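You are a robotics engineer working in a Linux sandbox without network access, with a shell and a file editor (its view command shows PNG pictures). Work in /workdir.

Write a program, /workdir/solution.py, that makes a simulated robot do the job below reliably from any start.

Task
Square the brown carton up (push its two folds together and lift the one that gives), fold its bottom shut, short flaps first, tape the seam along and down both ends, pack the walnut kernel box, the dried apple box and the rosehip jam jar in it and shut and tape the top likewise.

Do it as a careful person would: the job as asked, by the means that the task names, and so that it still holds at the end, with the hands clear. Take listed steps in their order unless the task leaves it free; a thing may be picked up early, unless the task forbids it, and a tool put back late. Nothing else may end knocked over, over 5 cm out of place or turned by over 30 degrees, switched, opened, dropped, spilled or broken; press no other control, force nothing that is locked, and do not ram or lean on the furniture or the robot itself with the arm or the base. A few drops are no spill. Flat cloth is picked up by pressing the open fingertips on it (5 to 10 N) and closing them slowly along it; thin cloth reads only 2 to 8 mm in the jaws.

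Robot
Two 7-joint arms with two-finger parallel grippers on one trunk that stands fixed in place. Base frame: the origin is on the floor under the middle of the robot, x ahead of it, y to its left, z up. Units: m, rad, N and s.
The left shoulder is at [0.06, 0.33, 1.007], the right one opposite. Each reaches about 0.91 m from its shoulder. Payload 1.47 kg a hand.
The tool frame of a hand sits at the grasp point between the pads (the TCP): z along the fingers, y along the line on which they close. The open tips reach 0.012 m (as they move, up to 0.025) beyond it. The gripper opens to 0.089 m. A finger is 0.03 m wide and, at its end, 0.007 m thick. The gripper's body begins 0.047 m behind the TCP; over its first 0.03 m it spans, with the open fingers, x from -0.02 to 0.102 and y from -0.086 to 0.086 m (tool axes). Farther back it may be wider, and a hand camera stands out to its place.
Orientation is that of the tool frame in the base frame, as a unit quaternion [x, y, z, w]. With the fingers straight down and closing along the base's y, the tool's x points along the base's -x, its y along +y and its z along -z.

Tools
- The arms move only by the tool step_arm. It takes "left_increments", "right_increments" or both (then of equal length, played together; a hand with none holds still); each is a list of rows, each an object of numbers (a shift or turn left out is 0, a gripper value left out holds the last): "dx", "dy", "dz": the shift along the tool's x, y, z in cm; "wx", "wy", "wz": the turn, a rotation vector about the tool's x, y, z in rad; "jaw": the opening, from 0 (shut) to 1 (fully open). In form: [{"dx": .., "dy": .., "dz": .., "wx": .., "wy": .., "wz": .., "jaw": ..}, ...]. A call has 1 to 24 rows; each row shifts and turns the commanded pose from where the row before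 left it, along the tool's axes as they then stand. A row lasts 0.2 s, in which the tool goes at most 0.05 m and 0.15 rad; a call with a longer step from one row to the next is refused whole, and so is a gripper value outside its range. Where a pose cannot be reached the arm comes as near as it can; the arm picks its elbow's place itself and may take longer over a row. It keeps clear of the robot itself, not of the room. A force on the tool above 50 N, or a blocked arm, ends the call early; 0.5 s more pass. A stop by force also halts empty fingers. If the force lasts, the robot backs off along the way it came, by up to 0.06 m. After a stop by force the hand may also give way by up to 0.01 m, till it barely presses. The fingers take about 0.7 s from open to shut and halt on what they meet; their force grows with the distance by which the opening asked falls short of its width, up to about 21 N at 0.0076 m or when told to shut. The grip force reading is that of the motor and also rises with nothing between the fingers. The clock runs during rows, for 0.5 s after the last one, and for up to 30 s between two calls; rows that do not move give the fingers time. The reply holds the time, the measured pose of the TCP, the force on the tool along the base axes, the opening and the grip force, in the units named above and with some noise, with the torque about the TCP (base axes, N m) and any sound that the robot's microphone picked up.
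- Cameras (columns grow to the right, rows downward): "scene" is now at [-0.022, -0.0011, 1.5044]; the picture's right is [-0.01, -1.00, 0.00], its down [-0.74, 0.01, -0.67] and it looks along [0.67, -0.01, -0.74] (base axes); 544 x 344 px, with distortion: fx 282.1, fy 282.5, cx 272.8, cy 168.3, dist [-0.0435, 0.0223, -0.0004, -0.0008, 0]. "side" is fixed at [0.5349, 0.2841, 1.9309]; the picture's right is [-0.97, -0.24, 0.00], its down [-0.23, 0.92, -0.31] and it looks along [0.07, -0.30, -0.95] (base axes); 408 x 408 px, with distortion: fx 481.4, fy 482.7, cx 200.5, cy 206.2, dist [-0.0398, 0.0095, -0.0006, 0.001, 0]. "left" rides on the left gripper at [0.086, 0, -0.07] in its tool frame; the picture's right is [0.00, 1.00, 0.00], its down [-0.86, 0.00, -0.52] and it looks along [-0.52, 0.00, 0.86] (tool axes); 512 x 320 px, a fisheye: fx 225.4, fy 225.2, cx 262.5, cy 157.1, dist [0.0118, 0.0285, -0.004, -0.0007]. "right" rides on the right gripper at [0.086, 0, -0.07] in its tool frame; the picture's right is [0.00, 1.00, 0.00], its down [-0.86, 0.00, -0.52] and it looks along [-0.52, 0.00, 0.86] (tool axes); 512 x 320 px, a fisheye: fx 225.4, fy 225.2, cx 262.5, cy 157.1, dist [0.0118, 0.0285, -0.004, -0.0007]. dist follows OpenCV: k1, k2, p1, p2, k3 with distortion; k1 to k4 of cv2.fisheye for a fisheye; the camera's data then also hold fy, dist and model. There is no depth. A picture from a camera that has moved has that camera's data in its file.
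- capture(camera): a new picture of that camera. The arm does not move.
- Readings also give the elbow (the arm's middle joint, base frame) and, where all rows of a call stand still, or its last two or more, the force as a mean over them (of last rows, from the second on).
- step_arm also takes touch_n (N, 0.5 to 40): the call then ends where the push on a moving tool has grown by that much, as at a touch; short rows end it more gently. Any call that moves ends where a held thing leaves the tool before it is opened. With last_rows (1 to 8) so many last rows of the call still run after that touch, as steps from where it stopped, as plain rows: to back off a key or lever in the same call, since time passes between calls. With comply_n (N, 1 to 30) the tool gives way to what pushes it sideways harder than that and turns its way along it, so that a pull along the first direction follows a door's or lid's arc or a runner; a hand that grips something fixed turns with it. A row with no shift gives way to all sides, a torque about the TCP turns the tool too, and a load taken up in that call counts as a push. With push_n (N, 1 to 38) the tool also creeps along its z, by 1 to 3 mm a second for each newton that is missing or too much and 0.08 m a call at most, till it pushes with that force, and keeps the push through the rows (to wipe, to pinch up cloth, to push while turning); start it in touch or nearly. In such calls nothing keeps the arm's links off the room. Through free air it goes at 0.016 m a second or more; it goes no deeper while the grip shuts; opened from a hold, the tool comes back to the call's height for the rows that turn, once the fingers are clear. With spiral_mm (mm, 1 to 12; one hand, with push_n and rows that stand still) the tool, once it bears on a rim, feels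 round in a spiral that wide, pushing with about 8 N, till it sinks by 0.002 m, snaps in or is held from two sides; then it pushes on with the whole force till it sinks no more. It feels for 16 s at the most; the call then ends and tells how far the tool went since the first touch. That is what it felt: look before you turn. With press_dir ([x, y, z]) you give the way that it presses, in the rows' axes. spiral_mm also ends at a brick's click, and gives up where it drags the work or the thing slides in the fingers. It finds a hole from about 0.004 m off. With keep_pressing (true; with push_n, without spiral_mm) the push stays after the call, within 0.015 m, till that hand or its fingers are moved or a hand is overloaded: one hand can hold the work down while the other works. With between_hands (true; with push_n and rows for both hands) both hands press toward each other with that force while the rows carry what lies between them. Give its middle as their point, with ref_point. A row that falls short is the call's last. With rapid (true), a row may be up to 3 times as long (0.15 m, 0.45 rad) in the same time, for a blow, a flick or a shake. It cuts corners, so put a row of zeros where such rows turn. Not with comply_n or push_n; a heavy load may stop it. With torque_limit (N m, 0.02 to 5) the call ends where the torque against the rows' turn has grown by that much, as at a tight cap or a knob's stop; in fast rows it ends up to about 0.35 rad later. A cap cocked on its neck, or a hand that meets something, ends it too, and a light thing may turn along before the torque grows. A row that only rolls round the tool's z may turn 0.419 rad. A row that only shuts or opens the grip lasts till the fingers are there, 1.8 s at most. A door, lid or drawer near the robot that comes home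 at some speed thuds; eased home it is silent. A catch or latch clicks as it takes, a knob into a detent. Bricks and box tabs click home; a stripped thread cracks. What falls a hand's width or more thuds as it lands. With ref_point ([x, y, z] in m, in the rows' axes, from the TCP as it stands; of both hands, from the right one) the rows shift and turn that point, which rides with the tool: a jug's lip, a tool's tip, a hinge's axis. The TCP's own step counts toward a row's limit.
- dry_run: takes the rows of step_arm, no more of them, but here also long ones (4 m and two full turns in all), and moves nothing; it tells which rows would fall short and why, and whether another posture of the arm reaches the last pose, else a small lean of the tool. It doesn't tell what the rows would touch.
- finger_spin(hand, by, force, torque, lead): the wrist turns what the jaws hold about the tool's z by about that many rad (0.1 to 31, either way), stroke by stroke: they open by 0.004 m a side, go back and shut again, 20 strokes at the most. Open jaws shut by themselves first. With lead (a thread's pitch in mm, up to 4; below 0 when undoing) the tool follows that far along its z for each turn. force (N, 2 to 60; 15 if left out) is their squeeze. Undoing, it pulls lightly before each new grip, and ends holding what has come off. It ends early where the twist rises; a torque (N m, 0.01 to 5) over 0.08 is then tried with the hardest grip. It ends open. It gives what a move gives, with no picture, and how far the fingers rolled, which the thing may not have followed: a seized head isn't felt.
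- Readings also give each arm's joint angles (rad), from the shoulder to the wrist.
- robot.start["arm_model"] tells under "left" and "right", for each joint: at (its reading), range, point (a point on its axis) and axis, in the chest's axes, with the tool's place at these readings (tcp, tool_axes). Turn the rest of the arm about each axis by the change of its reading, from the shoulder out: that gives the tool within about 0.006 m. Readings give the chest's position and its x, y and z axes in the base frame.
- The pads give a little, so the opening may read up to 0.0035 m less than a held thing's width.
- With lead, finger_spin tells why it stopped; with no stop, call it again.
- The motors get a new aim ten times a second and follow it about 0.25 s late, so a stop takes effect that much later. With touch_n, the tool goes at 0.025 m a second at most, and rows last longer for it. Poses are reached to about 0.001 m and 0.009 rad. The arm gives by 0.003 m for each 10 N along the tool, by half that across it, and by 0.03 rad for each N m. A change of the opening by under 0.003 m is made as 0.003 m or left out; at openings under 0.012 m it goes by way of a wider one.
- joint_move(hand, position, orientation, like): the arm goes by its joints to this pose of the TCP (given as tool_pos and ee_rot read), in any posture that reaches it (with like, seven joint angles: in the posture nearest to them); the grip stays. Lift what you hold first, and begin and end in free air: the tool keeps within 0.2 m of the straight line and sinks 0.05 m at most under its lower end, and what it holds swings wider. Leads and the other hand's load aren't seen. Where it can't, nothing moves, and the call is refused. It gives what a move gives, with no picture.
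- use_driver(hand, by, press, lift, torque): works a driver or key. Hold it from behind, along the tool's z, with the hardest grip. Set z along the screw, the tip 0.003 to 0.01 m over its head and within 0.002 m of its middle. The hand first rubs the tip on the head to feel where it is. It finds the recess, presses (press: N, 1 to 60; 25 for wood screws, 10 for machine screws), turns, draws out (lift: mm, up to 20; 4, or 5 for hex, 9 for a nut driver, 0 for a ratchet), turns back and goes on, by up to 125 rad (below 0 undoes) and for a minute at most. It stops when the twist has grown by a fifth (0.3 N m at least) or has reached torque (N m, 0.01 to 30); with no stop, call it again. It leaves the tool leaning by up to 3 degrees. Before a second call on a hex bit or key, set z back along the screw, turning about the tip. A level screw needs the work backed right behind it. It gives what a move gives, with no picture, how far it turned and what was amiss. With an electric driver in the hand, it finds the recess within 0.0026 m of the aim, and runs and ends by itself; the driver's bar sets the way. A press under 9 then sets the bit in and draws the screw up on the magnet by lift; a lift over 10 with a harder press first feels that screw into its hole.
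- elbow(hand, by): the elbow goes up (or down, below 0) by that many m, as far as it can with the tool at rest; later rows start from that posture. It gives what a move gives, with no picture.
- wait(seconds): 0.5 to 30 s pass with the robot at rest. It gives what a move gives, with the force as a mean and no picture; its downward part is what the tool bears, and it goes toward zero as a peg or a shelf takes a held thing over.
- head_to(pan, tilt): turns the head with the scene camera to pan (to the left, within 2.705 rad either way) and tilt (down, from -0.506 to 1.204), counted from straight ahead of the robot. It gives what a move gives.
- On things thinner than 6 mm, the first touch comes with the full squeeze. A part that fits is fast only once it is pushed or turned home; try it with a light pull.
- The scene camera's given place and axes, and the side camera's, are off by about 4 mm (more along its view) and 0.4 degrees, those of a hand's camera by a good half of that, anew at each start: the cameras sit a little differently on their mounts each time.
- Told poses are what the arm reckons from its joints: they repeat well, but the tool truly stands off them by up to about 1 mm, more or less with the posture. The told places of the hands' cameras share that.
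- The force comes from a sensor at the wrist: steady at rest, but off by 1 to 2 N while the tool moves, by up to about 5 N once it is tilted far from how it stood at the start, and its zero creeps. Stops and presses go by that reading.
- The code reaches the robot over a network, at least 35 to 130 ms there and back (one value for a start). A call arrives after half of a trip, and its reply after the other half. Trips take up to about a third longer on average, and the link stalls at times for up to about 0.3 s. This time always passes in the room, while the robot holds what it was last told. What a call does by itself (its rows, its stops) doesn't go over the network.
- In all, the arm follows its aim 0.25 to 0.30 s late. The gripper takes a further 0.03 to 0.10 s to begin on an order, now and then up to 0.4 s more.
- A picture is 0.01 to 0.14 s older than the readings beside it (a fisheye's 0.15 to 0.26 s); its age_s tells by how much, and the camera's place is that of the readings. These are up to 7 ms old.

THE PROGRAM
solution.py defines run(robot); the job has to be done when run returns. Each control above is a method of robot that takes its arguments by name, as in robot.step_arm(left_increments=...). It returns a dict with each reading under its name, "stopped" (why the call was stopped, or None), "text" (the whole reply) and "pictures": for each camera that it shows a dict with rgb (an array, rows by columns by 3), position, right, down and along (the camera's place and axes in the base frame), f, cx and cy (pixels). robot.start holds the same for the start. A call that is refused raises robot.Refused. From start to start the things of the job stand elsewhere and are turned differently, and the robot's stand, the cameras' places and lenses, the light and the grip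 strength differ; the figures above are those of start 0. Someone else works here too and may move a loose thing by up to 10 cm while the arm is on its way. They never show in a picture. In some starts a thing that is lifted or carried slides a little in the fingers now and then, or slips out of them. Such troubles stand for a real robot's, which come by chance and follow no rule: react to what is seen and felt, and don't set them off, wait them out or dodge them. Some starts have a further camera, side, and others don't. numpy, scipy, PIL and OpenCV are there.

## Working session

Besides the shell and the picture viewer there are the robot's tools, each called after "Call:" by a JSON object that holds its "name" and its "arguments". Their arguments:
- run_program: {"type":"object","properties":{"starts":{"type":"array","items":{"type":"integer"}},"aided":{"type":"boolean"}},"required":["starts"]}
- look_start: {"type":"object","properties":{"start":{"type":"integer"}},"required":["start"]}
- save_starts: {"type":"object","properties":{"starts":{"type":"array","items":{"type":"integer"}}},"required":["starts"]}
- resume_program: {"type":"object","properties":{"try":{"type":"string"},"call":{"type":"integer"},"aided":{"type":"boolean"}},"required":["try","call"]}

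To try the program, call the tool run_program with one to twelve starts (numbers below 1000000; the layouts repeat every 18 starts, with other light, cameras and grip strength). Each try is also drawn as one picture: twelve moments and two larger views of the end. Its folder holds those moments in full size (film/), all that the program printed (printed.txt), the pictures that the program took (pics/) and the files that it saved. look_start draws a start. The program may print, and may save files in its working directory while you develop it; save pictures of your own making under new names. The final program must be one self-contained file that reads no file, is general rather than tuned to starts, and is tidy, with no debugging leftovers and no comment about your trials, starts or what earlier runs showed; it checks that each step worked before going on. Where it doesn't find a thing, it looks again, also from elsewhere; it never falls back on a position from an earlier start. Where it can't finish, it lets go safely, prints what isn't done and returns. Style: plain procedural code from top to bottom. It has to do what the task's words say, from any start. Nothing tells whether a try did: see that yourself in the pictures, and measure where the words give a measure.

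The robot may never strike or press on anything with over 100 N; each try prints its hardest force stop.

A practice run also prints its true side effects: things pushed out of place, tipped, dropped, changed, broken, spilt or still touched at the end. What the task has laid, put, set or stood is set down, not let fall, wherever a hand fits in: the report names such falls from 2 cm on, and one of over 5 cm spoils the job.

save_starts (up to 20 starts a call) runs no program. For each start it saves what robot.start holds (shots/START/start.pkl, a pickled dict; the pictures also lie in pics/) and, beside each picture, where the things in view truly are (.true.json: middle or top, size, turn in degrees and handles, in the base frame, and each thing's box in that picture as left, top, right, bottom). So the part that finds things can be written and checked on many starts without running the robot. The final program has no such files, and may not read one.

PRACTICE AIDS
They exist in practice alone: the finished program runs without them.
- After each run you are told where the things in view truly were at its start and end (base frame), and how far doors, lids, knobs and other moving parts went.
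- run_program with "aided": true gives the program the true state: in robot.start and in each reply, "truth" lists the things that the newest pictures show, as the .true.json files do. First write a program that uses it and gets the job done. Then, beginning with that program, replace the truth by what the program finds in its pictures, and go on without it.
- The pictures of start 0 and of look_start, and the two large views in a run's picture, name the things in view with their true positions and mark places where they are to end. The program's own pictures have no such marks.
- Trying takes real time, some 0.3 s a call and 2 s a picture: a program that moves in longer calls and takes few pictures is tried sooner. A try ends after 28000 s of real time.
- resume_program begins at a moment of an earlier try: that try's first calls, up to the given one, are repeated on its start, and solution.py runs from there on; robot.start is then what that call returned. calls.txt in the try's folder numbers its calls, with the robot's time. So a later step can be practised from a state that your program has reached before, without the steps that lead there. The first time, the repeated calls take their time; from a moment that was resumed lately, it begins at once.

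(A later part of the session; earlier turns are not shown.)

```bash
cd /workdir && sed -n 1,380p src/c_job.py
```

```text
# ---------------------------------------------------------------- squaring the carton

def fold_arc(angle):
    """The way from the lower crease of the right wall to its upper one."""
    return WALL_SPAN * (Z * sin(angle) - Y * cos(angle))


def leaning(fold, angle):
    """The pose in which the right fingertips hold the right wall at an angle to the table."""
    lean, over = np.interp(angle, [30, 100], [0, 22]), np.interp(angle, [80, 110], [0, 1])
    point = fold - LENGTH * Y - 0.008 * X + (0.007 * over - 0.004) * Z + fold_arc(angle) * (1 - 0.09 * over)
    return placed(point - 0.003 * (Y * sin(angle) + Z * cos(angle)),
                  tool(-Z * cos(lean) + Y * sin(lean) + 0.15 * X, X), vec(0, -0.006, 0.025))


def push_folds(place, heading):
    """Pushes the two folds together and lifts the right one.

    On the way the carton is turned square to the table and slid clear of the goods.
    """
    ex, ey = axes(heading)
    fold = place + (LENGTH / 2 - 0.001) * ey
    middle = fold - (LENGTH + WALL_SPAN) / 2 * ey
    end = middle + (LENGTH + WALL_SPAN) / 2 * Y
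    room = min([seen[name][0][1] - 0.045 - end[1] for name in GOODS if abs(seen[name][0][0] - end[0]) < 0.17], default=1)
    slide = vec(0.65 - end[0], -np.clip(0.125 - room, 0, 0.07), 0)

    def carried(pose, part=1):
        swing = turn(Z, -heading * part)
        return middle + swing @ (pose[0] - middle) + slide * part, swing @ pose[1]

    left_spot, right_spot = vec(-0.008, 0.006, 0.025), vec(-0.008, -0.006, 0.025)
    left = placed(fold - 0.015 * ex + 0.005 * ey, tool(-Z - 0.16 * ey + 0.27 * ex, ex), left_spot)
    right = placed(fold - 0.015 * ex - (LENGTH + WALL_SPAN + 0.012) * ey,
                   tool(-Z - 0.09 * ey + 0.18 * ex, ex), right_spot)
    leant = tool(-Z - 0.7 * Y + 0.2 * X, X)
    enter('left', [shifted(left, 0.2 * Z - 0.04 * ex), left, carried(left), (carried(left)[0], leant)])
    enter('right', [shifted(right, 0.2 * Z - 0.04 * ex), right, leaning(end + slide, 85), leaning(end + slide, 135)])
    move([shifted(left, 0.1 * Z), shifted(left, 0.02 * Z)], [shifted(right, 0.1 * Z), shifted(right, 0.02 * Z)],
         left_jaw=0, right_jaw=0, rest=1)
    correction = confirm(CARTON, lying_shape(2), *HANDS)[0] - place
    move(shifted(aim['left'], correction), shifted(aim['right'], correction))
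    if not any(feel('left', (TABLE - 0.005 - tip_of('left')[2]) * Z) and tip_of('left')[2] < TABLE + 0.0055 for _ in range(2)):
        raise GiveUp('the left fingertips did not get down beside the fold')
    quiet('left tip', tip_of('left'))
    if feel('right', -0.0135 * Z) or not feel('right', 0.04 * ey, 4):
        raise GiveUp('the right fingertips did not find the fold')
    left, right = aim['left'], aim['right']

    def squeezed(angle, squeeze):
        part = np.clip((angle - 14) / 38, 0, 1)
        lift = turn(Z, heading) @ (fold_arc(angle) - fold_arc(2))
        return carried(shifted(left, -squeeze / 2 * ey), part), carried(shifted(right, lift + squeeze / 2 * ey), part)

    stages = [squeezed(*stage) for stage in ((3, 0.012), (5, 0.024), (8, 0.032), (14, 0.03), (22, 0.018),
                                             (32, 0.01), (42, 0.007), (52, 0.005))]
    move([stage[0] for stage in stages], [stage[1] for stage in stages], step=0.006, rest=3)
    if not 2 < (force_on('left') - force_on('right'))[1] / 2 < 14:
        raise GiveUp('the fold did not give')
    go('left', placed(aim['left'][0] + aim['left'][1] @ left_spot + 0.004 * Z, leant, left_spot))
    go('right', [squeezed(angle, 0.004)[1] for angle in (62, 72, 80, 85)], step=0.01, rest=1)
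    go('right', [squeezed(angle, 0.004)[1] for angle in (70, 55)], step=0.015)
    go('right', [shifted(aim['right'], fold_arc(angle) - fold_arc(55) - 0.002 * Y) for angle in (40, 25)], step=0.015)
    position, rotation = pose_of('left')
    move(shifted(aim['left'], 0.02 * Y + 0.1 * Z), shifted(aim['right'], -0.015 * Y))
    rise('left')
    seen[CARTON] = vec(end[0] + slide[0] + correction[0], (position + rotation @ left_spot)[1] - LENGTH / 2, TABLE), 0


def overbend_walls(place, angle):
    """Pins the lowest flap and leans the walls from their angle far past square, so that they spring back to it."""
    fold = place + LENGTH / 2 * Y
    pin = placed(fold - 0.125 * Y - (HEIGHT / 2 + FLAP - 0.015) * X + 0.009 * Z,
                 tool(pointing(-15, 28), Z), vec(-0.015, 0, 0.025))
    before = shifted(pin, -0.04 * X)
    way = [shifted(before, 0.2 * Z + 0.06 * Y), shifted(before, 0.05 * Z), before]
    enter('left', way + [pin])
    go('left', way, jaw=0.012)
    go('left', pin, step=0.02)
    if not feel('left', -0.02 * Z, 3):
        raise GiveUp('the lowest flap was not found')
    pinning = shifted(aim['left'], -0.009 * Z - 0.004 * X)
    go('right', shifted(leaning(fold, angle - 3), -0.014 * Y))
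    go('left', pinning, step=0.01, rest=3)
    zero = force_on('right')
    if not feel('right', 0.035 * Y, 3):
        raise GiveUp('the upper fold was not found')
    found = aim['right'][0] - leaning(fold, angle)[0] + 0.003 * Y
    go('right', [shifted(leaning(fold, angle), found * max(0, 1.3 - angle / 80))
                 for angle in range(angle + 4, 131, 10)], step=0.015, rest=3)
    for angle in range(133, 146, 3):
        go('right', leaning(fold, angle), rest=3)
        if np.linalg.norm(force_on('right') - zero) > 10:
            break
    go('right', [leaning(fold, angle) for angle in range(130, 59, -10)], step=0.02)
    shift('right', -0.03 * Y + 0.06 * Z)
    go('left', [shifted(pin, 0.004 * Z), before], step=0.02)
    go('left', [shifted(before, -0.03 * X), shifted(before, -0.03 * X + 0.25 * Z + 0.06 * Y)])
    park('right')


def square_up():
    """Makes the flat carton a square tube, and checks that it stays one."""
    push_folds(*find(CARTON, lying_shape(2), 'right'))
    overbend_walls(seen[CARTON][0], 26)
    pictures = look('left')
    if not sight(CARTON, lying_shape(85), pictures):
        raise GiveUp('the carton did not stay square')


def stand_carton():
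    """Takes the lying tube by its uppermost flap and stands it, bottom up, at the work spot."""
    place, heading = seen[CARTON]
    spot, spot_heading = SPOT, SPOT_HEADING
    ex, ey = axes(heading)
    middle = place + 0.0745 * Z - 0.006 * ey
    reach, along = HEIGHT / 2 + FLAP - 0.008, 0.04
    edge = middle + WIDTH / 2 * Z - reach * ex + along * ey
    end = spot + WIDTH / 2 * axes(spot_heading)[0] + along * axes(spot_heading)[1]
    paths = []
    for slant in (-15, -30, -42):
        pinch = edge, tool(pointing(heading + slant), -ey)
        path = [shifted(backed(pinch, 0.07), 0.17 * Z), backed(pinch, 0.07), pinch]
        for part in np.linspace(0, 1, 7):
            position = edge + (end - edge) * part ** 2
            position[2] = TABLE + 0.025 + (reach + HEIGHT / 2 + FLAP) * sin(90 * part) + WIDTH * cos(90 * part)
            path.append((position, turn(Z, (spot_heading - heading) * part ** 2) @ turn(ey, 90 * part) @ pinch[1]))
        paths.append(path)
    path = paths[enter('left', *paths)]
    go('left', path[1], jaw=0.04)
    confirm(CARTON, lying_shape(85), 'left')
    go('left', path[2], step=0.02)
    take('left', CARTON, 0.002, 0.007)
    go('left', path[3:], step=0.02, swing=0.09)
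    shift('left', -0.012 * Z, rest=2)
    feel('left', -0.025 * Z, 1.5)
    grip('left', 0.035)
    go('left', backed(aim['left'], 0.07))
    rise('left')
    seen[CARTON] = SPOT, SPOT_HEADING
    if not sight(CARTON, standing_shape(BOTTOM_UP), look('left')):
        raise GiveUp('the carton does not stand')


# ---------------------------------------------------------------- folding the flaps

def flap_point(hinge, inward, angle, radius):
    """A point on a flap's outer face and that face's normal. The angle counts inward from upright."""
    normal = Z * sin(angle) - inward * cos(angle)
    return hinge + radius * (inward * sin(angle) + Z * cos(angle)) + 0.0015 * normal, normal


def pushing(top, heading, side, angle):
    """The pose in which a hand holds its short flap at an angle; side is 1 for the left, -1 for the right."""
    ex, ey = axes(heading)
    rotation = tool(pointing(heading - 90, np.interp(angle, [30, 100, 114], [3, 19, 31])), Z) if side > 0 \
        else tool(-Z + np.interp(angle, [-22, 0], [0, 0.12]) * ey + np.interp(angle, [20, 70], [0.35, 0.12]) * ex, ex)
    return tip_on(*flap_point(top + side * LENGTH / 2 * ey - 0.004 * Z, -side * ey, angle, 0.056), rotation)


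def twisting(top, heading, angle, along=0.083):
    """The pose in which the left hand has the end of the near long flap between its fingers."""
    ex, ey = axes(heading)
    outward = ex * sin(angle) + Z * cos(angle)
    return top - WIDTH / 2 * ex + 0.056 * outward + along * ey, tool(-ey, outward)


def drawing(top, heading, angle):
    """The pose in which the right fingertips hold the far long flap at an angle."""
    ex, ey = axes(heading)
    lean = np.interp(angle, [0, 80], [16, 0])
    point, normal = flap_point(top + WIDTH / 2 * ex, -ex, angle, np.interp(angle, [40, 90], [0.058, 0.052]))
    return tip_on(point, normal, tool(-Z * cos(lean) + ex * sin(lean) + 0.1 * ey, ex))


def closing(top, heading, angle):
    """The pose in which the nearer of the parted left fingertips holds the near long flap at an angle."""
    ex, ey = axes(heading)
    point, _ = flap_point(top - WIDTH / 2 * ex + 0.065 * ey, ex, angle, 0.057)
    return placed(point + 0.0145 * ex, tool(pointing(heading - 90, 15 * sin(angle)), Z), vec(-0.015, 0, 0.0245))


def steadying(top, heading):
    """The pose in which the left fingertips hold the shut carton beside the seam."""
    ex, ey = axes(heading)
    return placed(top + 0.054 * ex + 0.02 * ey + 0.002 * Z, tool(pointing(heading - 130, 18), Z), vec(-0.015, 0, 0.025))


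def reach_flaps(top, heading):
    """Brings both hands over the carton, in postures for all that follows until the tape is on."""
    ey = axes(heading)[1]
    enter('left', [shifted(pushing(top, heading, 1, -22), 0.12 * Z + 0.03 * ey), pushing(top, heading, 1, 114),
                   twisting(top, heading, 0, 0.138), twisting(top, heading, 62), closing(top, heading, 90),
                   steadying(top, heading)])
    enter('right', [shifted(pushing(top, heading, -1, -22), 0.09 * Z - 0.03 * axes(heading)[0]), pushing(top, heading, -1, 0),
                    pushing(top, heading, -1, 114), drawing(top, heading, -25), drawing(top, heading, 90)])


def fold_short_flaps(top, heading):
    """Pushes both short flaps in at once, a little past level."""
    def both(*angles):
        return [[pushing(top, heading, side, angle) for angle in angles] for side in (1, -1)]

    move(*[[shifted(path[0], 0.05 * Z)] + path for path in both(-22)], left_jaw=0, right_jaw=0)
    move(*both(-15, 0, 15, 30, 45, 60, 75, 90, 100, 114), step=0.015, rest=4)
    pushes = [force_on(hand) for hand in HANDS]
    move(*both(100, 85, 65, 50), step=0.02)
    move(shifted(aim['left'], 0.03 * Z + 0.08 * axes(heading)[1]), shifted(aim['right'], 0.04 * Z), rest=4)
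    quiet('short', [push - force_on(hand) for hand, push in zip(HANDS, pushes)])
    if any(np.linalg.norm(push - force_on(hand)) < 1 for hand, push in zip(HANDS, pushes)):
        raise GiveUp('a short flap was not felt')


def fold_long_flaps(top, heading, near_angle):
    """Draws the carton back to the work spot by the near long flap, and folds both long flaps over the short ones.

    Ends with the left fingertips holding the seam.
    """
    holding = SPOT + (top[2] - TABLE + 0.01) * Z + 0.028 * axes(SPOT_HEADING)[0], tool(-Z, axes(SPOT_HEADING)[0])
    move(twisting(top, heading, near_angle, 0.138), shifted(holding, 0.085 * Z - 0.015 * X), left_jaw=0.04, right_jaw=FULL_JAW, rest=2)
    go('left', twisting(top, heading, near_angle), step=0.02)
    take('left', CARTON, 0.002, 0.007)
    seen[CARTON] = SPOT, SPOT_HEADING
    top, heading = top_of(top[2] - TABLE)
    go('left', twisting(top, heading, near_angle), step=0.005, swing=0.03, rest=1)
    go('right', [shifted(holding, 0.06 * Z), holding], step=0.015)
    go('left', [twisting(top, heading, angle) for angle in np.linspace(near_angle, 62, 9)], step=0.02, swing=0.08)
    shift('right', 0.085 * Z)
    go('right', [shifted(drawing(top, heading, -25), 0.04 * Z), drawing(top, heading, -25)], jaw=0, step=0.025)
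    go('right', [drawing(top, heading, angle) for angle in range(-15, 91, 15)], step=0.015)
    shift('right', -0.002 * Z)
    go('left', [twisting(top, heading, angle) for angle in (50, 36)], step=0.01)
    grip('left', 0.022)
    go('left', closing(top, heading, 25), step=0.02)
    zero = steady_force('left')
    go('left', [closing(top, heading, angle) for angle in (30, 45, 60, 75, 90, 96)], step=0.015, rest=3)
    if not press('left', -Z, 13, zero):
        raise GiveUp('the long flaps are not held down')
    shift('right', 0.08 * Z)
    go('right', shifted(aim['right'], 0.08 * Z - 0.1 * Y - 0.05 * X))


def top_of(height):
    return seen[CARTON][0] + height * Z, seen[CARTON][1]


def shut_flaps(height, near_angle):
    """Shuts the upper end, short flaps first, and keeps it shut with the left hand."""
    reach_flaps(*top_of(height))
    confirm(CARTON, standing_shape(height, (near_angle, 0, 0, 0)), *HANDS)
    fold_short_flaps(*top_of(height))
    if not sight(CARTON, standing_shape(height, (near_angle, 0, 56, 56)), look(*HANDS)):
        raise GiveUp('the carton with its short flaps folded was not seen')
    fold_long_flaps(*top_of(height), near_angle)
    if not sight(CARTON, standing_shape(height, (90, 90, 90, 90)), look(*HANDS), 0.03):
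        raise GiveUp('the long flaps are not shut')


# ---------------------------------------------------------------- taping

def over_gun(hold):
    return [shifted(hold, 0.14 * Z - 0.02 * X), shifted(hold, 0.06 * Z), hold]


def gun_hold(handle, heading):
    return handle, tool(-Z, pointing(heading)) @ turn(Y, GUN_TILT)


def take_gun():
    """Lifts the tape gun by its handle. Tells how it shows in the hand's camera when it sits right."""
    hold = gun_hold(*find(GUN, gun_shape(), 'right'))
    enter('right', over_gun(hold))
    go('right', over_gun(hold)[1], jaw=0.045)
    hold = gun_hold(*confirm(GUN, gun_shape(), 'right'))
    go('right', hold, step=0.02)
    take('right', GUN, 0.018, 0.026)
    borrowed.setdefault(GUN, (hold, seen[GUN]))
    seated = gun_in_hand()
    go('right', over_gun(hold)[1::-1], step=0.025)
    return seated


def lay_gun_back():
    """Lays the tape gun where it was taken. If it has slipped from the fingers, picks it up for that."""
    if GUN not in borrowed:
        return
    if 'right' not in laden:
        take_gun()
        rise('right')
    hold, place = borrowed[GUN]
    enter('right', [shifted(hold, 0.26 * Z - 0.05 * X), hold])
    go('right', over_gun(hold)[:2] + [shifted(hold, 0.008 * Z)], step=0.025, rest=2)
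    feel('right', -0.009 * Z, 6)
    grip('right', 0.045)
    shift('right', 0.15 * Z)
    seen[GUN] = place
    del borrowed[GUN]


def gun_seat(seated):
    """Where the roller is from the grasp point, and by what angle the fingers lean against the gun."""
    tilt, slide = gun_in_hand() - seated + (GUN_TILT, 0)
    return ROLLER + slide * X, tilt


def seat_gun(seated):
    """Lets the gun hang. If it has sagged in the fingers, rests its roller on the table and turns the hand back."""
    def hanging(heading, height, tilt):
        gun = tool(pointing(heading, np.interp(height, [0.03, 0.1], [28, 10])), -Z)
        position, rotation = placed(GUN_SPOT + (height + ROLLER_RADIUS) * Z, gun, ROLLER)
        return position, rotation @ turn(Y, tilt)

    headings = 30, 45, 60
    heading = headings[enter('right', *[[hanging(heading, 0.07, GUN_TILT), hanging(heading, 0, 46), hanging(heading, 0, 2)]
                                        for heading in headings])]
    for _ in range(4):
        roller, tilt = gun_seat(seated)
        if 3 < tilt < 17:
            return
        go('right', [hanging(heading, 0.06, tilt), hanging(heading, 0.025 + roller[0] - ROLLER[0], tilt)], step=0.025, rest=2)
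        if not feel('right', -0.04 * Z):
            raise GiveUp('the tape gun did not meet the table')
        position, rotation = shifted(aim['right'], -0.002 * Z)
        go('right', [(position, rotation), (position, rotation @ turn(Y, 2 - tilt))], swing=0.05, rest=3)
        quiet('seat', force_on('right'))
        go('right', [hanging(heading, height, GUN_TILT) for height in (0.03, 0.07)], step=0.025)
    raise GiveUp('the tape gun does not sit right in the hand')


def rolling(top, heading, roller, tilt, along, height, facing, slope, force):
    """The pose that presses the roller on the carton's outline with a force.

    The outline faces 0 on the right wall, 90 on top and 180 on the left wall. The slope is that of the handle.
    """
    ex, ey = axes(heading)
    normal = Z * sin(facing) - ey * cos(facing)
    position, rotation = placed(top + along * ey + height * Z + ROLLER_RADIUS * normal,
                                tool(ex, -ey * cos(slope) - Z * sin(slope)), roller)
    lever = unit(rotation @ roller)
    lengthwise = lever * (lever @ normal)
    return position - force * (0.0007 * lengthwise + 0.0022 * (normal - lengthwise)), rotation @ turn(Y, tilt)


def tape_seam(top, heading, seated):
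    """Rolls the tape up the right wall, along the seam and down the left wall, and cuts it."""
    ex, ey = axes(heading)
    end, face, tail = LENGTH / 2 + 0.002, 0.002, -0.062
    top, roller, tilt = top.copy(), ROLLER, GUN_TILT

    def poses(*places):
        return [rolling(top, heading, roller, tilt, *place) for place in places]

    def bear(place, step=0.006):
        normal = Z * sin(place[2]) - ey * cos(place[2])
        for _ in range(6):
            go('right', poses(place), step=step, rest=3)
            missing = place[4] - (force_on('right') - zero) @ normal
            quiet('bear', place, force_on('right') - zero, reading('right', 'width'))
            if abs(missing) < 0.15 * place[4]:
                return
            top[:] -= normal * np.clip(0.0012 * missing * (0.5 if place[2] == 90 else 1), -0.004, 0.004)
        raise GiveUp('the roller does not bear on the carton')

    entry, start = (-end - 0.08, tail + 0.02, 0, 104, 0), (-end - 0.02, tail, 0, 114, 0)
    enter('right', poses(entry, start, (-end, face, 90, 80, 0), (0, face, 90, 90, 0), (end, face, 90, 55, 0),
                         (end, tail, 180, 41, 0), (end + 0.06, tail, 180, 70, 0)))
    roller, tilt = gun_seat(seated)
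    go('right', poses(start), step=0.02, rest=3)
    zero = steady_force('right')
    for height in (tail, -0.04, -0.015):
        bear((-end, height, 0, 114, 4.5))
    go('right', poses((-end, -0.003, 10, 112, 4), (-end, face, 30, 98, 1.5), (-end, face + 0.004, 55, 85, 0),
                      (-0.098, face + 0.007, 90, 80, 0), (-0.093, face + 0.005, 90, 80, 0)), step=0.003, swing=0.06, rest=2)
    quiet('corner', force_on('right') - zero, reading('right', 'width'))
    for along, slope in ((-0.092, 80), (-0.045, 85), (-0.005, 90)):
        bear((along, face, 90, slope, 9), 0.008)
    aside = steadying(top, heading)
    go('left', [shifted(closing(top, heading, 90), 0.012 * Z), shifted(aside, 0.015 * Z + 0.02 * ey),
```

```bash
cd /workdir && sed -n 381,730p src/c_job.py; cat src/dbg.py; cat tr.sh; cat tmp/ed.py
```

```text
                shifted(aside, 0.012 * Z)], step=0.02, jaw=0)
    hold_zero = steady_force('left')
    go('left', shifted(aside, -0.008 * Z), step=0.005, rest=3)
    if not press('left', -Z, 15, hold_zero):
        raise GiveUp('the carton is not held down')
    for along, slope in ((0.04, 80), (0.085, 60)):
        bear((along, face, 90, slope, 8), 0.008)
    go('right', poses((end, face, 90, 55, 6.5), (end + 0.004, face, 125, 50, 4), (end + 0.006, face, 160, 44, 2),
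                      (end + 0.006, -0.004, 180, 41, 0), (end + 0.005, -0.012, 180, 41, 0)), step=0.005, rest=2)
    quiet('corner', force_on('right') - zero, reading('right', 'width'))
    for height in (-0.012, -0.035, tail):
        bear((end, height, 180, 41, 4.5))
    go('right', poses((end + 0.008, tail, 180, 41, 0)), step=0.006)
    for away, slope in ((0.014, 48), (0.03, 62), (0.06, 70), (0.09, 70), (0.11, 70)):
        go('right', poses((end + away, tail, 180, slope, 0)), step=0.01, rest=1)
        quiet('cut', away, slope, force_on('right') - zero)
        if 'snap' in link['reply']['text']:
            break
    else:
        raise GiveUp('the tape was not cut')
    go('left', [shifted(aside, 0.03 * Z), shifted(aside, 0.12 * Z + 0.15 * Y)])
    go('right', poses((end + 0.06, 0.03, 180, 75, 0), (end, 0.13, 180, 75, 0)))


def check_tape(height):
    """Looks at the seam and at both ends."""
    top, heading = top_of(height)
    ex, ey = axes(heading)
    enter('right', [(top - 0.11 * ey + 0.09 * Z, tool(-Z + 0.2 * X, -ey))])
    go('right', aim['right'], jaw=FULL_JAW, rest=3)
    enter('left', [(top + 0.2 * ey + 0.06 * Z, tool(pointing(heading - 90, 15), Z))])
    go('left', aim['left'], jaw=FULL_JAW, rest=3)
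    pictures = look(*HANDS)
    sight(CARTON, standing_shape(height, (90, 90, 90, 90)), pictures, 0.03)
    top, heading = top_of(height)
    ex, ey = axes(heading)
    for picture, outward in zip(pictures, (ey, -ey)):
        points = top + vec((0.04, 0), (0.08, 0), (0.102, 0.014), (0.102, 0.026), (0.102, 0.042)) @ vec(outward, -Z)
        if not taped(picture, points, ex):
            raise GiveUp('the tape does not lie along the seam and down both ends')


def run_tape(height):
    lay_gun_back()
    seated = take_gun()
    seat_gun(seated)
    sight(CARTON, standing_shape(height, (90, 90, 90, 90)), look('left'), 0.03)
    tape_seam(*top_of(height), seated)


def tape(height):
    attempt(['right'], run_tape, height)
    attempt(['right'], lay_gun_back)
    check_tape(height)


# ---------------------------------------------------------------- turning the carton over

def turn_over():
    """Takes the carton between the hands by its ends and rolls it over on the right fingertips, on to the work spot."""
    place, heading = seen[CARTON]
    spot, spot_heading = SPOT, SPOT_HEADING
    depth, opening = 0.05, 0.07
    start, high, end = place + (BOTTOM_UP - depth) * Z, spot + 0.165 * Z, spot + (depth - 0.002) * Z

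    def left(middle, heading, away, angle):
        ey = axes(heading)[1]
        return placed(middle + (LENGTH / 2 + away) * ey, tool(-ey, turn(ey, angle) @ Z), tip_reach(opening) * Z)

    def right(middle, heading, away, down):
        ey = axes(heading)[1]
        return placed(middle - (LENGTH / 2 + away) * ey, tool(pointing(heading, down) + 0.565 * ey, -ey), TIP - 0.015 * X)

    squeeze = -0.0005
    ways = [[left(start + 0.15 * Z, heading, 0.04, way), left(start, heading, 0.025, way), left(start, heading, squeeze, way)]
            + [left(high, spot_heading, squeeze, way * part) for part in (1, 0.75, 0.5, 0.25, 0)]
            + [left(end, spot_heading, squeeze, 0)] for way in (180, -180)]
    lefts = ways[enter('left', *ways)]
    ways = [[right(start + 0.13 * Z - 0.05 * axes(heading)[0], heading, 0.025, down), right(start, heading, 0.025, down),
             right(start, heading, squeeze, down)] + [right(high, spot_heading, squeeze, down)] * 5
            + [right(end, spot_heading, squeeze, down)] for down in (47, 33)]
    rights = ways[enter('right', *ways)]
    move(lefts[1], rights[1], left_jaw=opening, right_jaw=0, rest=3)
    confirm(CARTON, standing_shape(BOTTOM_UP, (90, 90, 90, 90)), *HANDS)
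    zero = force_on('right')
    move(lefts[2], rights[2], step=0.005, rest=3)
    quiet('squeeze', force_on('right') - zero)
    ey = axes(heading)[1]
    for _ in range(5):
        missing = 5 + (force_on('right') - zero) @ ey
        if missing < 1:
            break
        rights = [shifted(pose, 0.001 * missing * ey) for pose in rights]
        go('right', rights[2], step=0.003, rest=3)
        quiet('squeeze', force_on('right') - zero)
    else:
        raise GiveUp('the carton is not between the hands')
    laden.update(left=CARTON, right=CARTON)
    move(lefts[3:8], rights[3:8], step=0.015, swing=0.1)
    move(lefts[8], rights[8], step=0.012, rest=2)
    laden.clear()
    ey = axes(spot_heading)[1]
    move(shifted(lefts[8], 0.02 * ey), shifted(rights[8], -0.03 * ey), step=0.01)
    move(shifted(lefts[8], 0.03 * ey + 0.22 * Z), shifted(rights[8], -0.03 * ey - 0.06 * axes(spot_heading)[0] + 0.2 * Z))
    seen[CARTON] = SPOT, SPOT_HEADING
    if not sight(CARTON, standing_shape(UPRIGHT), look(*HANDS)):
        raise GiveUp('the carton does not stand upright')


# ---------------------------------------------------------------- packing

def splaying(top, heading, angle):
    """The pose in which the right hand has the edge of the near long flap between its fingers."""
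    ex, ey = axes(heading)
    outward = ex * sin(angle) + Z * cos(angle)
    return top - WIDTH / 2 * ex + 0.062 * outward - 0.045 * ey, tool(-outward, -ey)


def hold_open(top, heading):
    """Takes the near long flap, slides the carton toward the left arm and bends that flap outward for good.

    Meanwhile the left hand keeps the carton from tipping by the far flap.
    """
    ex, ey = axes(heading)
    pinch, slid = splaying(top, heading, 0), top + PACKING_SLIDE * ey
    bending = [shifted(splaying(slid, heading, angle), -0.002 * Z) for angle in np.linspace(0, SPLAY_MOST, 10)]
    stays = [(slid + WIDTH / 2 * ex + 0.05 * ey + 0.064 * Z, tool(-Z - 0.2 * ey, side * ey)) for side in (1, -1)]
    stay = stays[enter('left', *[[shifted(stay, 0.12 * Z + 0.03 * ey), stay] for stay in stays])]
    enter('right', [shifted(pinch, 0.12 * Z), pinch] + bending)
    move(aim['left'], shifted(pinch, 0.045 * Z), left_jaw=0.045, right_jaw=0.04, rest=1)
    confirm(CARTON, standing_shape(UPRIGHT), *HANDS)
    go('right', pinch, step=0.015)
    take('right', CARTON, 0.002, 0.007)
    go('right', shifted(splaying(slid, heading, 0), 0.001 * Z), step=0.01)
    go('left', [shifted(stay, 0.05 * Z), stay], step=0.02)
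    take('left', CARTON, 0.002, 0.007)
    go('right', bending, step=0.008, swing=0.08, rest=2)
    go('right', shifted(splaying(slid, heading, SPLAY), -0.003 * Z), step=0.008, swing=0.08, rest=2)
    grip('left', 0.03)
    shift('left', 0.12 * Z)
    seen[CARTON] = slid - UPRIGHT * Z, heading
    confirm(CARTON, standing_shape(UPRIGHT, (SPLAY, 0, 0, 0)), 'left')
    return slid, heading


def let_flap_go(top, heading):
    """Eases the flap back to where it rests, slides the carton back and lets go."""
    ey = axes(heading)[1]
    go('right', splaying(top, heading, SPLAY_REST), step=0.01, swing=0.06)
    shift('right', -PACKING_SLIDE * ey, step=0.008, rest=2)
    seen[CARTON] = top - UPRIGHT * Z - PACKING_SLIDE * ey, heading
    grip('right', 0.03)
    go('right', backed(aim['right'], 0.06), step=0.02)
    rise('right')


def inside(along, height, opening):
    """The pose of the left hand with its fingertips at a height over the carton's bottom."""
    floor, heading = top_of(FLOOR)
    ex, ey = axes(heading)
    point = floor + along * ey - 0.004 * ex
    lean = np.clip((np.linalg.norm((point - arms['left']['points'][1])[:2]) - 0.682) / 0.31, 0, 0.5)
    return placed(point + height * Z, tool(-Z * np.sqrt(1 - lean ** 2) - ey * lean, -ex), tip_reach(opening) * Z)


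def way_in(along, height, opening):
    over = shifted(inside(along, 0.23, opening), 0.04 * axes(seen[CARTON][1])[1])
    return [over, inside(along, 0.12, opening), inside(along, height, opening)]


def pinches(name, place, heading, most_lean):
    """Ways down to one of the goods for the left hand, as nearly upright as the arm reaches it; none if it is too far off."""
    outward = place - arms['left']['points'][1]
    headings = [heading] if GOODS[name][0] > GOODS[name][1] else heading_of(outward) + vec(0, 45, -45)
    for pitch, roll, skew in ((0, 0, 0), (0, 6, 0), (7, 6, 0), (14, 0, 0), (14, 10, 0), (14, 12, 12), (22, 12, 12)):
        ways = []
        for heading in headings:
            off = wrap(heading_of(outward) - heading, 180)
            ahead, aside = axes(heading_of(outward) - off + np.clip(off, -skew, skew))
            fingers = (ahead * sin(pitch) - Z * cos(pitch)) * cos(roll) + aside * np.sign(off) * sin(roll)
            for side in (1, -1):
                rotation = tool(fingers, side * (ahead * cos(pitch) + Z * sin(pitch)))
                pose = placed(place + (GOODS[name][2] - PINCH) * Z, rotation, tip_reach(GOODS[name][1]) * Z)
                ways.append([shifted(pose, 0.2 * Z - 0.03 * unit(outward)), shifted(pose, 0.06 * Z), pose])
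        if pitch <= most_lean and plan('left', ways)[0] > 0.2:
            quiet('pinch', name, pitch, roll, skew)
            return ways
    return []


def room_wanted(name, others):
    """The shift that would leave room for a finger between a box and the other goods."""
    place, heading = seen[name]
    ahead, aside = axes(heading)
    pictures = look('left') if others else []
    for other in others:
        sight(other, good_shape(other), pictures)
        points = seen[other][0] + good_shape(other)['lines'].mean(1) @ turn(Z, seen[other][1]).T - place
        beside = min(points[np.abs(points @ ahead) < 0.03] @ aside, key=abs, default=1)
        gap = abs(beside) - GOODS[name][1] / 2
        quiet('gap', other, gap)
        if gap < 0.028:
            return -np.sign(beside) * (0.043 - gap) * aside
    return 0 * aside


def drag(name, by):
    """Draws one of the goods along by pressing the shut fingertips on its top."""
    place = seen[name][0]
    outward = heading_of(place - arms['left']['points'][1])
    for lean in (15, 30, 45):
        touch = placed(place + GOODS[name][2] * Z - 0.008 * unit(by), tool(pointing(outward, 90 - lean), Z), TIP - 0.015 * X)
        way = [shifted(touch, 0.2 * Z - 0.04 * pointing(outward)), shifted(touch, 0.05 * Z), touch, shifted(touch, by)]
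        if plan('left', [way])[0] > 0.2:
            break
    enter('left', way)
    go('left', way[1], jaw=0)
    go('left', shifted(touch, confirm(name, good_shape(name), 'left')[0] - place + 0.012 * Z), step=0.015)
    if not feel('left', -0.026 * Z, 3):
        raise GiveUp('the top of the %s was not felt' % name)
    note('drag', lean, by, force_on('left'))
    go('left', [shifted(aim['left'], -0.003 * Z), shifted(aim['left'], by - 0.003 * Z)], step=0.006, rest=2)
    quiet('dragged', force_on('left'))
    seen[name] = seen[name][0] + by, seen[name][1]
    withdraw('left')


def pick_up(name, others, free_spot):
    """Lifts one of the goods by its top. If it is too far off or too close to another, draws it clear first."""
    for _ in range(3):
        place, heading = find(name, good_shape(name), 'left')
        ways = pinches(name, place, heading, 14 if np.linalg.norm(free_spot - place) > 0.04 else 22)
        by = room_wanted(name, others) if ways else free_spot - place
        if not by.any():
            break
        drag(name, by)
    else:
        raise GiveUp('the %s cannot be got at' % name)
    way = ways[enter('left', *ways)]
    go('left', way[1], jaw=GOODS[name][1] + 0.02)
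    now, new_heading = confirm(name, good_shape(name), 'left')
    swing = turn(Z, new_heading - heading)
    way = [(now + swing @ (position - place), swing @ rotation) for position, rotation in way]
    go('left', way[1], step=0.015)
    pinch(name, way[2])
    go('left', way[1::-1], step=0.025)


def pinch(name, pose):
    """Lowers the open fingers round one of the goods and takes it."""
    width = GOODS[name][1]
    if feel('left', pose[0] - aim['left'][0]) and aim['left'][0][2] > pose[0][2] + 0.005:
        raise GiveUp('the fingers met something on their way round the ' + name)
    take('left', name, width - 0.007, width + 0.005)
    confirm(name, good_shape(name), 'left')


def set_down(name, along):
    """Sets the held thing on the carton's bottom. Close over it, the hand may move aside against a short flap."""
    width, height = GOODS[name][1:]
    entry, zero = min(along, 0.01), force_on('left')
    go('left', way_in(entry, height + 0.012, width)[1:], step=0.015)
    go('left', inside(along, height + 0.012, width), step=0.006, rest=2)
    quiet('aside', force_on('left'))
    if np.abs(force_on('left') - zero).max() > 6 or not feel('left', -0.04 * Z, 2.5):
        raise GiveUp('the %s did not come to rest on the bottom' % name)
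    quiet('rest', name, pose_of('left')[0][2] - inside(along, height - PINCH, width)[0][2], force_on('left'))
    grip('left', width + 0.009)
    floor, heading = top_of(FLOOR)
    seen[name] = floor + along * axes(heading)[1], heading
    go('left', [inside(along, height + 0.012, width)] + way_in(entry, height + 0.02, width)[::-1], step=0.02)


def along_carton(name):
    """How far to the left of the carton's middle a thing was seen last; None if that was outside it."""
    ahead, along = np.array(axes(seen[CARTON][1])) @ (seen[name][0] - seen[CARTON][0])
    return along if abs(ahead) < WIDTH / 2 and abs(along) < LENGTH / 2 else None


def look_inside(name):
    """Looks into the carton for a thing, and tells how far to the left of the middle it stands."""
    seen[name] = np.r_[seen[name][0][:2], TABLE + FLOOR], seen[name][1]
    if np.linalg.norm(aim['left'][0] - way_in(0, 0, 0)[0][0]) > 0.05:
        enter('left', way_in(0, 0.02, 0))
    go('left', way_in(0, 0, 0)[0], jaw=GOODS[name][1] + 0.018, rest=2)
    pictures = look('left')
    sight(CARTON, standing_shape(UPRIGHT, (SPLAY, 0, 0, 0)), pictures, 0.03)
    if not sight(name, good_shape(name), pictures, 0.08, 90) or along_carton(name) is None:
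        raise GiveUp('the %s is not seen in the carton' % name)
    return along_carton(name)


def push_to_end(name, side):
    """Slides a box along the carton's bottom to an end with the shut fingers."""
    length, width, height = GOODS[name]
    behind = along_carton(name) - side * (width / 2 + 0.018 + 0.015 * abs(sin(seen[name][1] - seen[CARTON][1])))
    go('left', way_in(behind, height + 0.015, 0)[1:], jaw=0, step=0.02, rest=2)
    if feel('left', inside(behind, 0.019, 0)[0] - aim['left'][0], 3):
        raise GiveUp('the fingers did not get down beside the ' + name)
    go('left', inside(side * (0.089 - width), 0.019, 0), step=0.003, touch=6, rest=2)
    quiet('pushed', name, force_on('left'), np.array(axes(seen[CARTON][1])) @ (tip_of('left') - seen[CARTON][0]))
    seen[name] = seen[CARTON][0] + FLOOR * Z + side * (0.096 - width / 2) * axes(seen[CARTON][1])[1], seen[CARTON][1]
    go('left', [backed(shifted(aim['left'], -side * 0.008 * axes(seen[CARTON][1])[1]), 0.005)] + way_in(0, 0.07, 0)[::-1], step=0.02)


def pack(name, along, others, free_spot):
    """Puts one of the goods into the carton, the jar in the middle and a box at the end to which along points."""
    width, height = GOODS[name][1:]
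    side = np.sign(along)
    if along_carton(name) is None:
        pick_up(name, others, free_spot)
        enter('left', way_in(min(along, 0.01), height - PINCH, width))
        set_down(name, along)
    for _ in range(4):
        now = look_inside(name)
        if not side or side * now > 0.058:
            return
        if side * now > 0.006:
            push_to_end(name, side)
        else:
            way = way_in(now + side * 0.002, height - PINCH - 0.003, width)
            go('left', way[1], jaw=width + 0.014, rest=2)
            pinch(name, way[2])
            set_down(name, along)
    raise GiveUp('the %s did not get to its end of the carton' % name)


def pack_goods():
    free_spot, others = seen['walnut kernel box'][0], list(GOODS)
    top, heading = attempt(HANDS, lambda: hold_open(*top_of(UPRIGHT)))
    for name, along in zip(GOODS, (-0.025, 0.028, 0)):
        others.remove(name)
        attempt(['left'], pack, name, along, others, free_spot)
    let_flap_go(top, heading)


def whole_job():
    survey()
    attempt(HANDS, square_up)
    attempt(HANDS, stand_carton)
    attempt(HANDS, shut_flaps, BOTTOM_UP, 0)
    tape(BOTTOM_UP)
    attempt(HANDS, turn_over)
    pack_goods()
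    attempt(HANDS, shut_flaps, UPRIGHT, SPLAY_REST)
    tape(UPRIGHT)


# ================================================================ DEBUG
import pickle
np.set_printoptions(precision=4, suppress=True, linewidth=200)
TR = {}
def quiet(*a): note(*a, file=open('trace.txt', 'a'))
def note(*a, file=None):
    def f(x):
        if isinstance(x, (np.ndarray, list, tuple)): return '[' + ' '.join(f(y) for y in x) + ']'
        if isinstance(x, (float, np.floating)): return ('%.4f' if abs(x) < 0.1 else '%.3f' if abs(x) < 1.3 else '%.1f') % x
        return str(x)
    print('#%d' % link.get('n', 0), *[f(x) for x in a], file=file)
_call = call
def call(name, **k):
    import traceback
    r = _call(name, **k); link['n'] = link.get('n', 0) + 1
    who = '/'.join('%s:%d' % (f.name, f.lineno) for f in traceback.extract_stack()[:-1] if f.name not in ('call', 'move', 'go', 'shift', 'run', 'swing_to', 'feel', 'grip', 'rise', 'steady_force', 'press', 'enter', '<module>') and 'solution' in f.filename)[-60:]
    known = ('time_s', 'left_', 'right_', 'chest', 'head', 'picture', 'scene', 'side', 'left', 'right:', 'truth')
    odd = [l[:170] for l in r['text'].split('\n') if l and (not l.startswith(known) or 'hand' in l[:12]) and 'heard: rip' not in l and 'heard: snap' not in l and 'allow a turn' not in l and 'as was asked' not in l]
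    if name == 'joint_move' and abs(k['like'][1]) > 0.1 and np.abs(np.array(r[k['hand'] + '_joint angles']) - k['like']).max() > 0.15: quiet('POSTURE %s for %s' % (r[k['hand'] + '_joint angles'], np.round(k['like'], 2)))
    if name != 'capture':
        big = max(np.linalg.norm(r[h + '_wrist_force']) for h in HANDS)
        if odd or big > 22: note('!!', who, name, *odd, 'F', np.round(r['left_wrist_force']), np.round(r['right_wrist_force']))
        with open('trace.txt', 'a') as o:
            o.write('%d t%.0f %s | %s\n' % (link['n'], r['time_s'], who, ' | '.join('%s F%s w%.4f q%s' % (np.round(r[h + '_tool_pos'], 3).tolist(), r[h + '_wrist_force'], r[h + '_width'], np.round(r[h + '_joint angles'], 1).tolist()) for h in HANDS)))
    for t in r.get('truth', []) if name == 'capture' else []: TR[t['name']] = t
    return r
C = 'brown carton'
DATA = []
def callers():
    import traceback
    return [f.name for f in traceback.extract_stack() if 'solution' in f.filename and f.name not in ('look', 'sight', 'callers', 'run', '<module>', 'attempt', 'whole_job', '<lambda>')]
_look = look
def look(*cams):
    TR.clear(); pics = _look(*cams)
    DATA.append(dict(tag='/'.join(callers()), n=link['n'], pics={c: {k: v for k, v in p.items() if k not in ('edges', 'paint', 'clear')} for c, p in zip(cams, pics)}, truth=dict(TR), seen=dict(seen), poses={h: pose_of(h) for h in HANDS}, widths={h: reading(h, 'width') for h in HANDS}))
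    return pics
def true_place(name, thing):
    T = TR
    if name in GOODS and name in T: return np.array(T[name]['centre']), T[name]['yaw'], 180 if 'box' in name else 1e-6
    if name == GUN and 'blue tape gun' in T:
        g = T['blue tape gun']; u, v = axes(g['yaw']); return np.array(g['centre']) - 0.045 * u - 0.019 * v, g['yaw'], 360
    if name == CARTON and C in T:
        if T[C]['centre'][2] < 0.75: return np.array(T[C]['centre']), T[C]['yaw'] + 90, 180
        if C + ' back wall' in T: return (np.array(T[C]['centre']) + T[C + ' back wall']['centre']) / 2, T[C]['yaw'] + 90, 180
_fit, _sight = fit, sight
def fit(*a):
    link['fit'] = _fit(*a); return link['fit']
def sight(name, thing, *a):
    before = seen[name]; ok = _sight(name, thing, *a); f = link['fit']; t = true_place(name, thing); e = np.zeros(3)
    if t: e = np.r_[1000 * np.array(axes(f[1])) @ (f[0] - t[0]), wrap(f[1] - t[1], t[2])]
    flaps = ' '.join('%s=%.0f' % (''.join(w[0] for w in n.split()[2:4]), t['now']) for n, t in sorted(TR.items()) if name == CARTON and ('flap' in n or 'left wall' in n) and abs(t['now']) > 2.5)
    moved = np.linalg.norm(f[0] - before[0])
    loud = not ok or (np.abs(e).max() > 9 or moved > 0.03) and 'survey' not in callers()
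    (note if loud else quiet)('see' if ok else 'UNSEEN', '/'.join(callers()), name, '(%.3f %.3f %.0f) q%.2f moved %.0f' % (*f[0][:2], f[1], f[2], 1000 * moved), 'err %.0f %.0f %.1f' % tuple(e) if t else '', flaps)
    return ok
def begin(robot):
    link.update(robot=robot, reply=robot.start)
    read_arms(robot.start if 'arm_model' in robot.start else pickle.load(open('/workdir/shots/0/start.pkl', 'rb')))
    aim.update({hand: pose_of(hand) for hand in HANDS})
def guarded(f):
    def run(robot):
        begin(robot)
        try: f(robot); note('DONE')
        except GiveUp as e: note('GIVEUP', e)
        finally: pickle.dump(DATA, open('data.pkl', 'wb'))
    return run
def resume(run, n):
    """What was seen up to call n of an earlier try."""
    D = [x for x in pickle.load(open('/workdir/runs/%s/data.pkl' % run, 'rb')) if x['n'] > n]
    seen.update(D[0]['seen'])
# usage: tr.sh RUN[_startN] from to [l|r|q]
f=$(ls -d /workdir/runs/$1* | head -1)/trace.txt
awk -v a=$2 -v b=$3 '{n=$1; sub("#","",n)} n+0>=a&&n+0<=b' $f | grep -v 'view_from' | { [ "$4" = q ] && cat || sed 's/ q\[[^]]*\]//g'; } | sed -E 's/, / /g; s/\b0\./\./g; s/^([0-9]+) t[0-9]+ [^|]*\/([^/]*\/[^/|]*)\|/\1 \2|/' | { case "$4" in l) cut -d'|' -f1,2;; r) cut -d'|' -f1,3;; *) cat;; esac; }
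def edit(p,*pairs):
    p='/workdir/src/'+p; s=open(p).read()
    for a,b in pairs:
        if isinstance(a,tuple): i=s.index(a[0]); a=s[i:s.index(a[1],i)] if a[1] else s[i:]
        assert a in s,a
        s=s.replace(a,b)
    open(p,'w').write(s)
```

```bash
cd /workdir && cat tmp/f9.py; ls runs | tail -12; for r in runs/070* runs/072*; do echo $r; grep -n 'tape_seam' $r/trace.txt | grep -v '^[0-9]*:#' | awk -F'|' '{print $1, $3}' | sed -E 's/.*(tape_seam:[0-9]+).* q(\[.*\]).*/\1 \2/' | awk '{k=$1} k!=p{a[++n]=$0} {p=k} END{for(i=1;i<=n;i++) if (i==n || a[i+1] ~ /^tape_seam/ && substr(a[i+1],11,4)+0 < substr(a[i],11,4)+0-20) print "   ", a[i-1], a[i]}'; done
```

```text
exec(open('src/fake.py').read())
R=Fake(8); start_up()
def track(q,path):
    Q=[]
    for last,target in zip(path[:1]+path,path):
        n=steps_needed(last,target,0.02,0.1)
        for i in range(n):
            q,m=solve('right',between(last,target,(i+1)/n),q); Q.append(np.r_[q,swivel('right',q),m])
    return np.array(Q)
end,face,tail=0.102,0.002,-0.062
def post(pose,elbow):
    reach = backed(pose, 0.29)[0] - arms['right']['points'][1]; inward=np.radians(heading_of(reach))
    return solve('right', pose, vec(inward - 0.6, 0.6, 0.8, 1.7, -0.5, 1, 0), 60, elbow)[0]
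places=[(-end-0.08,tail+0.02,0,104,0),(-end-.02,tail,0,114,0),(-end,face,90,80,0),(0,face,90,90,0),(end,face,90,55,0),(end,tail,180,41,0),(end+.09,tail,180,70,0),(end+.06,.035,90,70,0),(0,.035,90,80,0),(-end-.1,.035,90,95,0)]
for H in (BOTTOM_UP,UPRIGHT):
 for elbow in (30,35,40,45):
  rows=[]
  for dx,dy,h,tilt in [(0,0,54,12),(.015,0,52,16),(-.015,0,54,8),(0,.015,56,16),(0,-.015,50,6),(0,0,54,17),(0,0,54,4)]:
    top=SPOT+H*Z+vec(dx,dy,0)
    q=post(rolling(top,h,ROLLER,12,*places[0]),elbow)
    Q=track(q,[rolling(top,h,ROLLER,tilt,*p) for p in places])
    rows.append([Q[:,1].min(),Q[:,2].max(),Q[:,3].max(),Q[:,4].max(),Q[:,5].min(),Q[:,7].min(),Q[:,7].max(),Q[-1,7],Q[:,8].max()])
  rows=np.array(rows); print(H,elbow,' '.join('%s %.2f..%.2f'%(n,rows[:,i].min(),rows[:,i].max()) for i,n in enumerate(('q2min','q3max','q4max','q5max','q6min','smin','smax','send','miss'))))
070_start48
070_start49
070_start50
071_start47
072_start47
072_start48
072_start49
072_start51
072_start52
072_start53
073_start51
074_start51
runs/070_start45
    tape_seam:1218 [-1.7, 0.4, 2.2, 3.0, -0.3, -0.8, 2.6] tape_seam:1219 [-1.8, 0.9, 2.3, 2.5, -0.3, 0.1, 2.6]
    tape_seam:1218 [-0.7, 0.4, 1.1, 3.0, -0.4, -1.2, 2.4] tape_seam:1219 [1.4, -0.9, -1.1, 2.6, -0.7, -0.2, 2.7]
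runs/070_start46
runs/070_start47
runs/070_start48
    tape_seam:1205 [-2.2, 0.6, 2.8, 2.8, 2.8, 0.5, -0.8] tape_seam:1209 [-2.2, 0.6, 2.7, 2.7, 2.8, 0.5, -0.8]
runs/070_start49
    tape_seam:1200 [-1.5, 0.5, 1.6, 2.1, 1.4, 0.6, 1.1] tape_seam:1204 [-1.8, 0.6, 2.1, 2.3, 1.5, 0.3, 0.8]
runs/070_start50
    tape_seam:1218 [-1.6, 0.3, 2.0, 2.9, -0.4, -0.9, 2.7] tape_seam:1219 [-1.7, 0.9, 2.2, 2.5, -0.4, 0.0, 2.6]
    tape_seam:1218 [-1.9, 0.4, 2.5, 2.8, 2.8, 0.6, -0.4] tape_seam:1219 [-1.6, 0.8, 2.3, 2.2, 2.4, -0.2, -0.1]
runs/072_start47
    tape_seam:1232 [-1.7, 0.2, 2.0, 2.9, -0.6, -1.0, 2.8] tape_seam:1233 [-1.7, 1.0, 2.2, 2.5, -0.6, 0.0, 2.7]
    tape_seam:1232 [-0.7, 0.7, 1.3, 2.9, -0.2, -1.2, 2.2] tape_seam:1233 [-1.8, 0.8, 2.1, 2.6, -0.6, -0.2, 2.7]
runs/072_start48
    tape_seam:1232 [-1.8, 0.3, 2.2, 3.0, -0.5, -1.0, 2.7] tape_seam:1233 [-1.7, 1.0, 2.2, 2.5, -0.5, 0.1, 2.6]
runs/072_start49
    tape_seam:1232 [-1.7, 0.3, 2.1, 2.9, -0.4, -1.0, 2.7] tape_seam:1233 [-1.7, 0.9, 2.2, 2.5, -0.5, 0.0, 2.6]
    tape_seam:1232 [-2.0, 0.5, 2.5, 2.8, 2.7, 0.6, -0.4] tape_seam:1233 [-1.6, 0.9, 2.3, 2.3, 2.2, -0.2, 0.0]
runs/072_start51
    tape_seam:1232 [-2.0, 0.6, 2.5, 2.7, 2.6, 0.4, -0.2] tape_seam:1233 [-1.4, 1.0, 2.3, 2.1, 2.1, -0.4, 0.1]
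    tape_seam:1232 [-0.9, 1.4, 1.6, 2.9, 0.2, -1.2, 1.4] tape_seam:1233 [-0.9, 1.3, 1.6, 2.9, 0.2, -1.1, 1.4]
    tape_seam:1202 [-1.1, 1.2, 1.2, 1.7, 0.7, 0.6, 1.6] tape_seam:1204 [-1.1, 1.2, 1.3, 1.8, 0.7, 0.5, 1.5]
runs/072_start52
    tape_seam:1232 [-2.0, 0.6, 2.5, 2.7, 2.7, 0.3, -0.3] tape_seam:1233 [-1.4, 0.9, 2.3, 2.0, 2.4, -0.4, -0.1]
    tape_seam:1232 [-0.9, 1.4, 1.6, 2.9, 0.2, -1.2, 1.3] tape_seam:1233 [-1.6, 0.9, 2.3, 2.6, 0.5, -0.2, 1.7]
runs/072_start53
    tape_seam:1232 [-1.7, 0.3, 2.1, 2.9, -0.4, -0.9, 2.7] tape_seam:1233 [-1.8, 0.9, 2.2, 2.5, -0.4, 0.1, 2.6]
    tape_seam:1232 [-0.8, 0.7, 1.3, 2.9, -0.2, -1.2, 2.1] tape_seam:1233 [-1.7, 0.9, 2.1, 2.6, -0.3, -0.2, 2.4]
```

```bash
cd /workdir && cat runs/072_start52/printed.txt | cut -c1-220; grep -n 'rest\b\|pushed\|look_inside' runs/072_start52/trace.txt | grep '#' | cut -c1-200
```

```text
#179 refused right [-1.4 0.861 2.1 1.9 1.8 -0.149 -0.0790]
Trying again, because the fingers did not get down beside the walnut kernel box.
#277 see pack_goods/pack/look_inside carton (0.567 -0.166 52) q0.32 moved 1 err -1 -9 0.1 bb=90 bt=-82 fb=90 lb=90 lw=88 rb=90
Trying again, because the fingers did not get down beside the walnut kernel box.
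#305 drag 30 [-0.0320 0.0930 0.0000] [0.600 0.0000 1.100]
Trying again, because the fingers met something on their way round the dried apple box.
#326 see pack_goods/pack/pick_up/find dried apple box (0.799 0.049 21) q1.46 moved 51 err 4 1 -0.7 
Trying again, because the dried apple box is no longer where it was.
#349 drag 30 [-0.0325 0.0365 0.0000] [0.800 -0.500 1.100]
#379 see pack_goods/pack/look_inside carton (0.573 -0.170 51) q0.33 moved 2 err -1 -10 0.5 bb=88 bt=-81 fb=89 lb=90 lw=88 rb=90
#419 see pack_goods/pack/look_inside carton (0.572 -0.170 51) q0.33 moved 1 err -1 -9 0.5 bb=88 bt=-80 fb=89 lb=90 lw=88 rb=90
#544 DONE
295:#264 rest walnut kernel box 0.0081 [0.400 0.700 0.700]
300:#269 see pack_goods/pack/look_inside carton (0.566 -0.166 52) q0.32 moved 6 err -1 -9 0.4 bb=90 bt=-82 fb=90 lb=90 lw=88 rb=90
301:#269 see pack_goods/pack/look_inside walnut kernel box (0.596 -0.182 53) q1.28 moved 8 err -2 -5 0.2 
309:#277 see pack_goods/pack/look_inside walnut kernel box (0.596 -0.181 53) q1.30 moved 1 err -1 -5 -0.5 
317:#285 see pack_goods/pack/look_inside carton (0.567 -0.166 52) q0.33 moved 0 err -1 -9 0.1 bb=89 bt=-82 fb=90 lb=90 lw=88 rb=90
318:#285 see pack_goods/pack/look_inside walnut kernel box (0.595 -0.181 53) q1.28 moved 1 err -2 -5 0.2 
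322:#288 pushed walnut kernel box [0.800 0.0000 0.300] [-0.0040 -0.0325]
326:#292 see pack_goods/pack/look_inside carton (0.571 -0.169 51) q0.33 moved 6 err -1 -8 1.1 bb=89 bt=-82 fb=90 lb=90 lw=88 rb=90
327:#292 see pack_goods/pack/look_inside walnut kernel box (0.630 -0.206 53) q1.12 moved 9 err -2 -3 0.5 
418:#374 rest dried apple box 0.0109 [0.200 0.100 0.800]
423:#379 see pack_goods/pack/look_inside dried apple box (0.555 -0.158 50) q1.33 moved 9 err -2 -6 -0.6 
427:#382 pushed dried apple box [0.700 -0.500 0.700] [-0.0040 0.0342]
431:#386 see pack_goods/pack/look_inside carton (0.572 -0.169 51) q0.33 moved 1 err -1 -9 0.8 bb=88 bt=-81 fb=89 lb=90 lw=88 rb=90
432:#386 see pack_goods/pack/look_inside dried apple box (0.518 -0.126 51) q1.33 moved 2 err 0 -5 0.5 
463:#414 rest rosehip jam jar 0.0046 [0.700 -0.400 -1.7]
468:#419 see pack_goods/pack/look_inside rosehip jam jar (0.571 -0.185 51) q1.28 moved 16 err -5 -2 -0.0 
```

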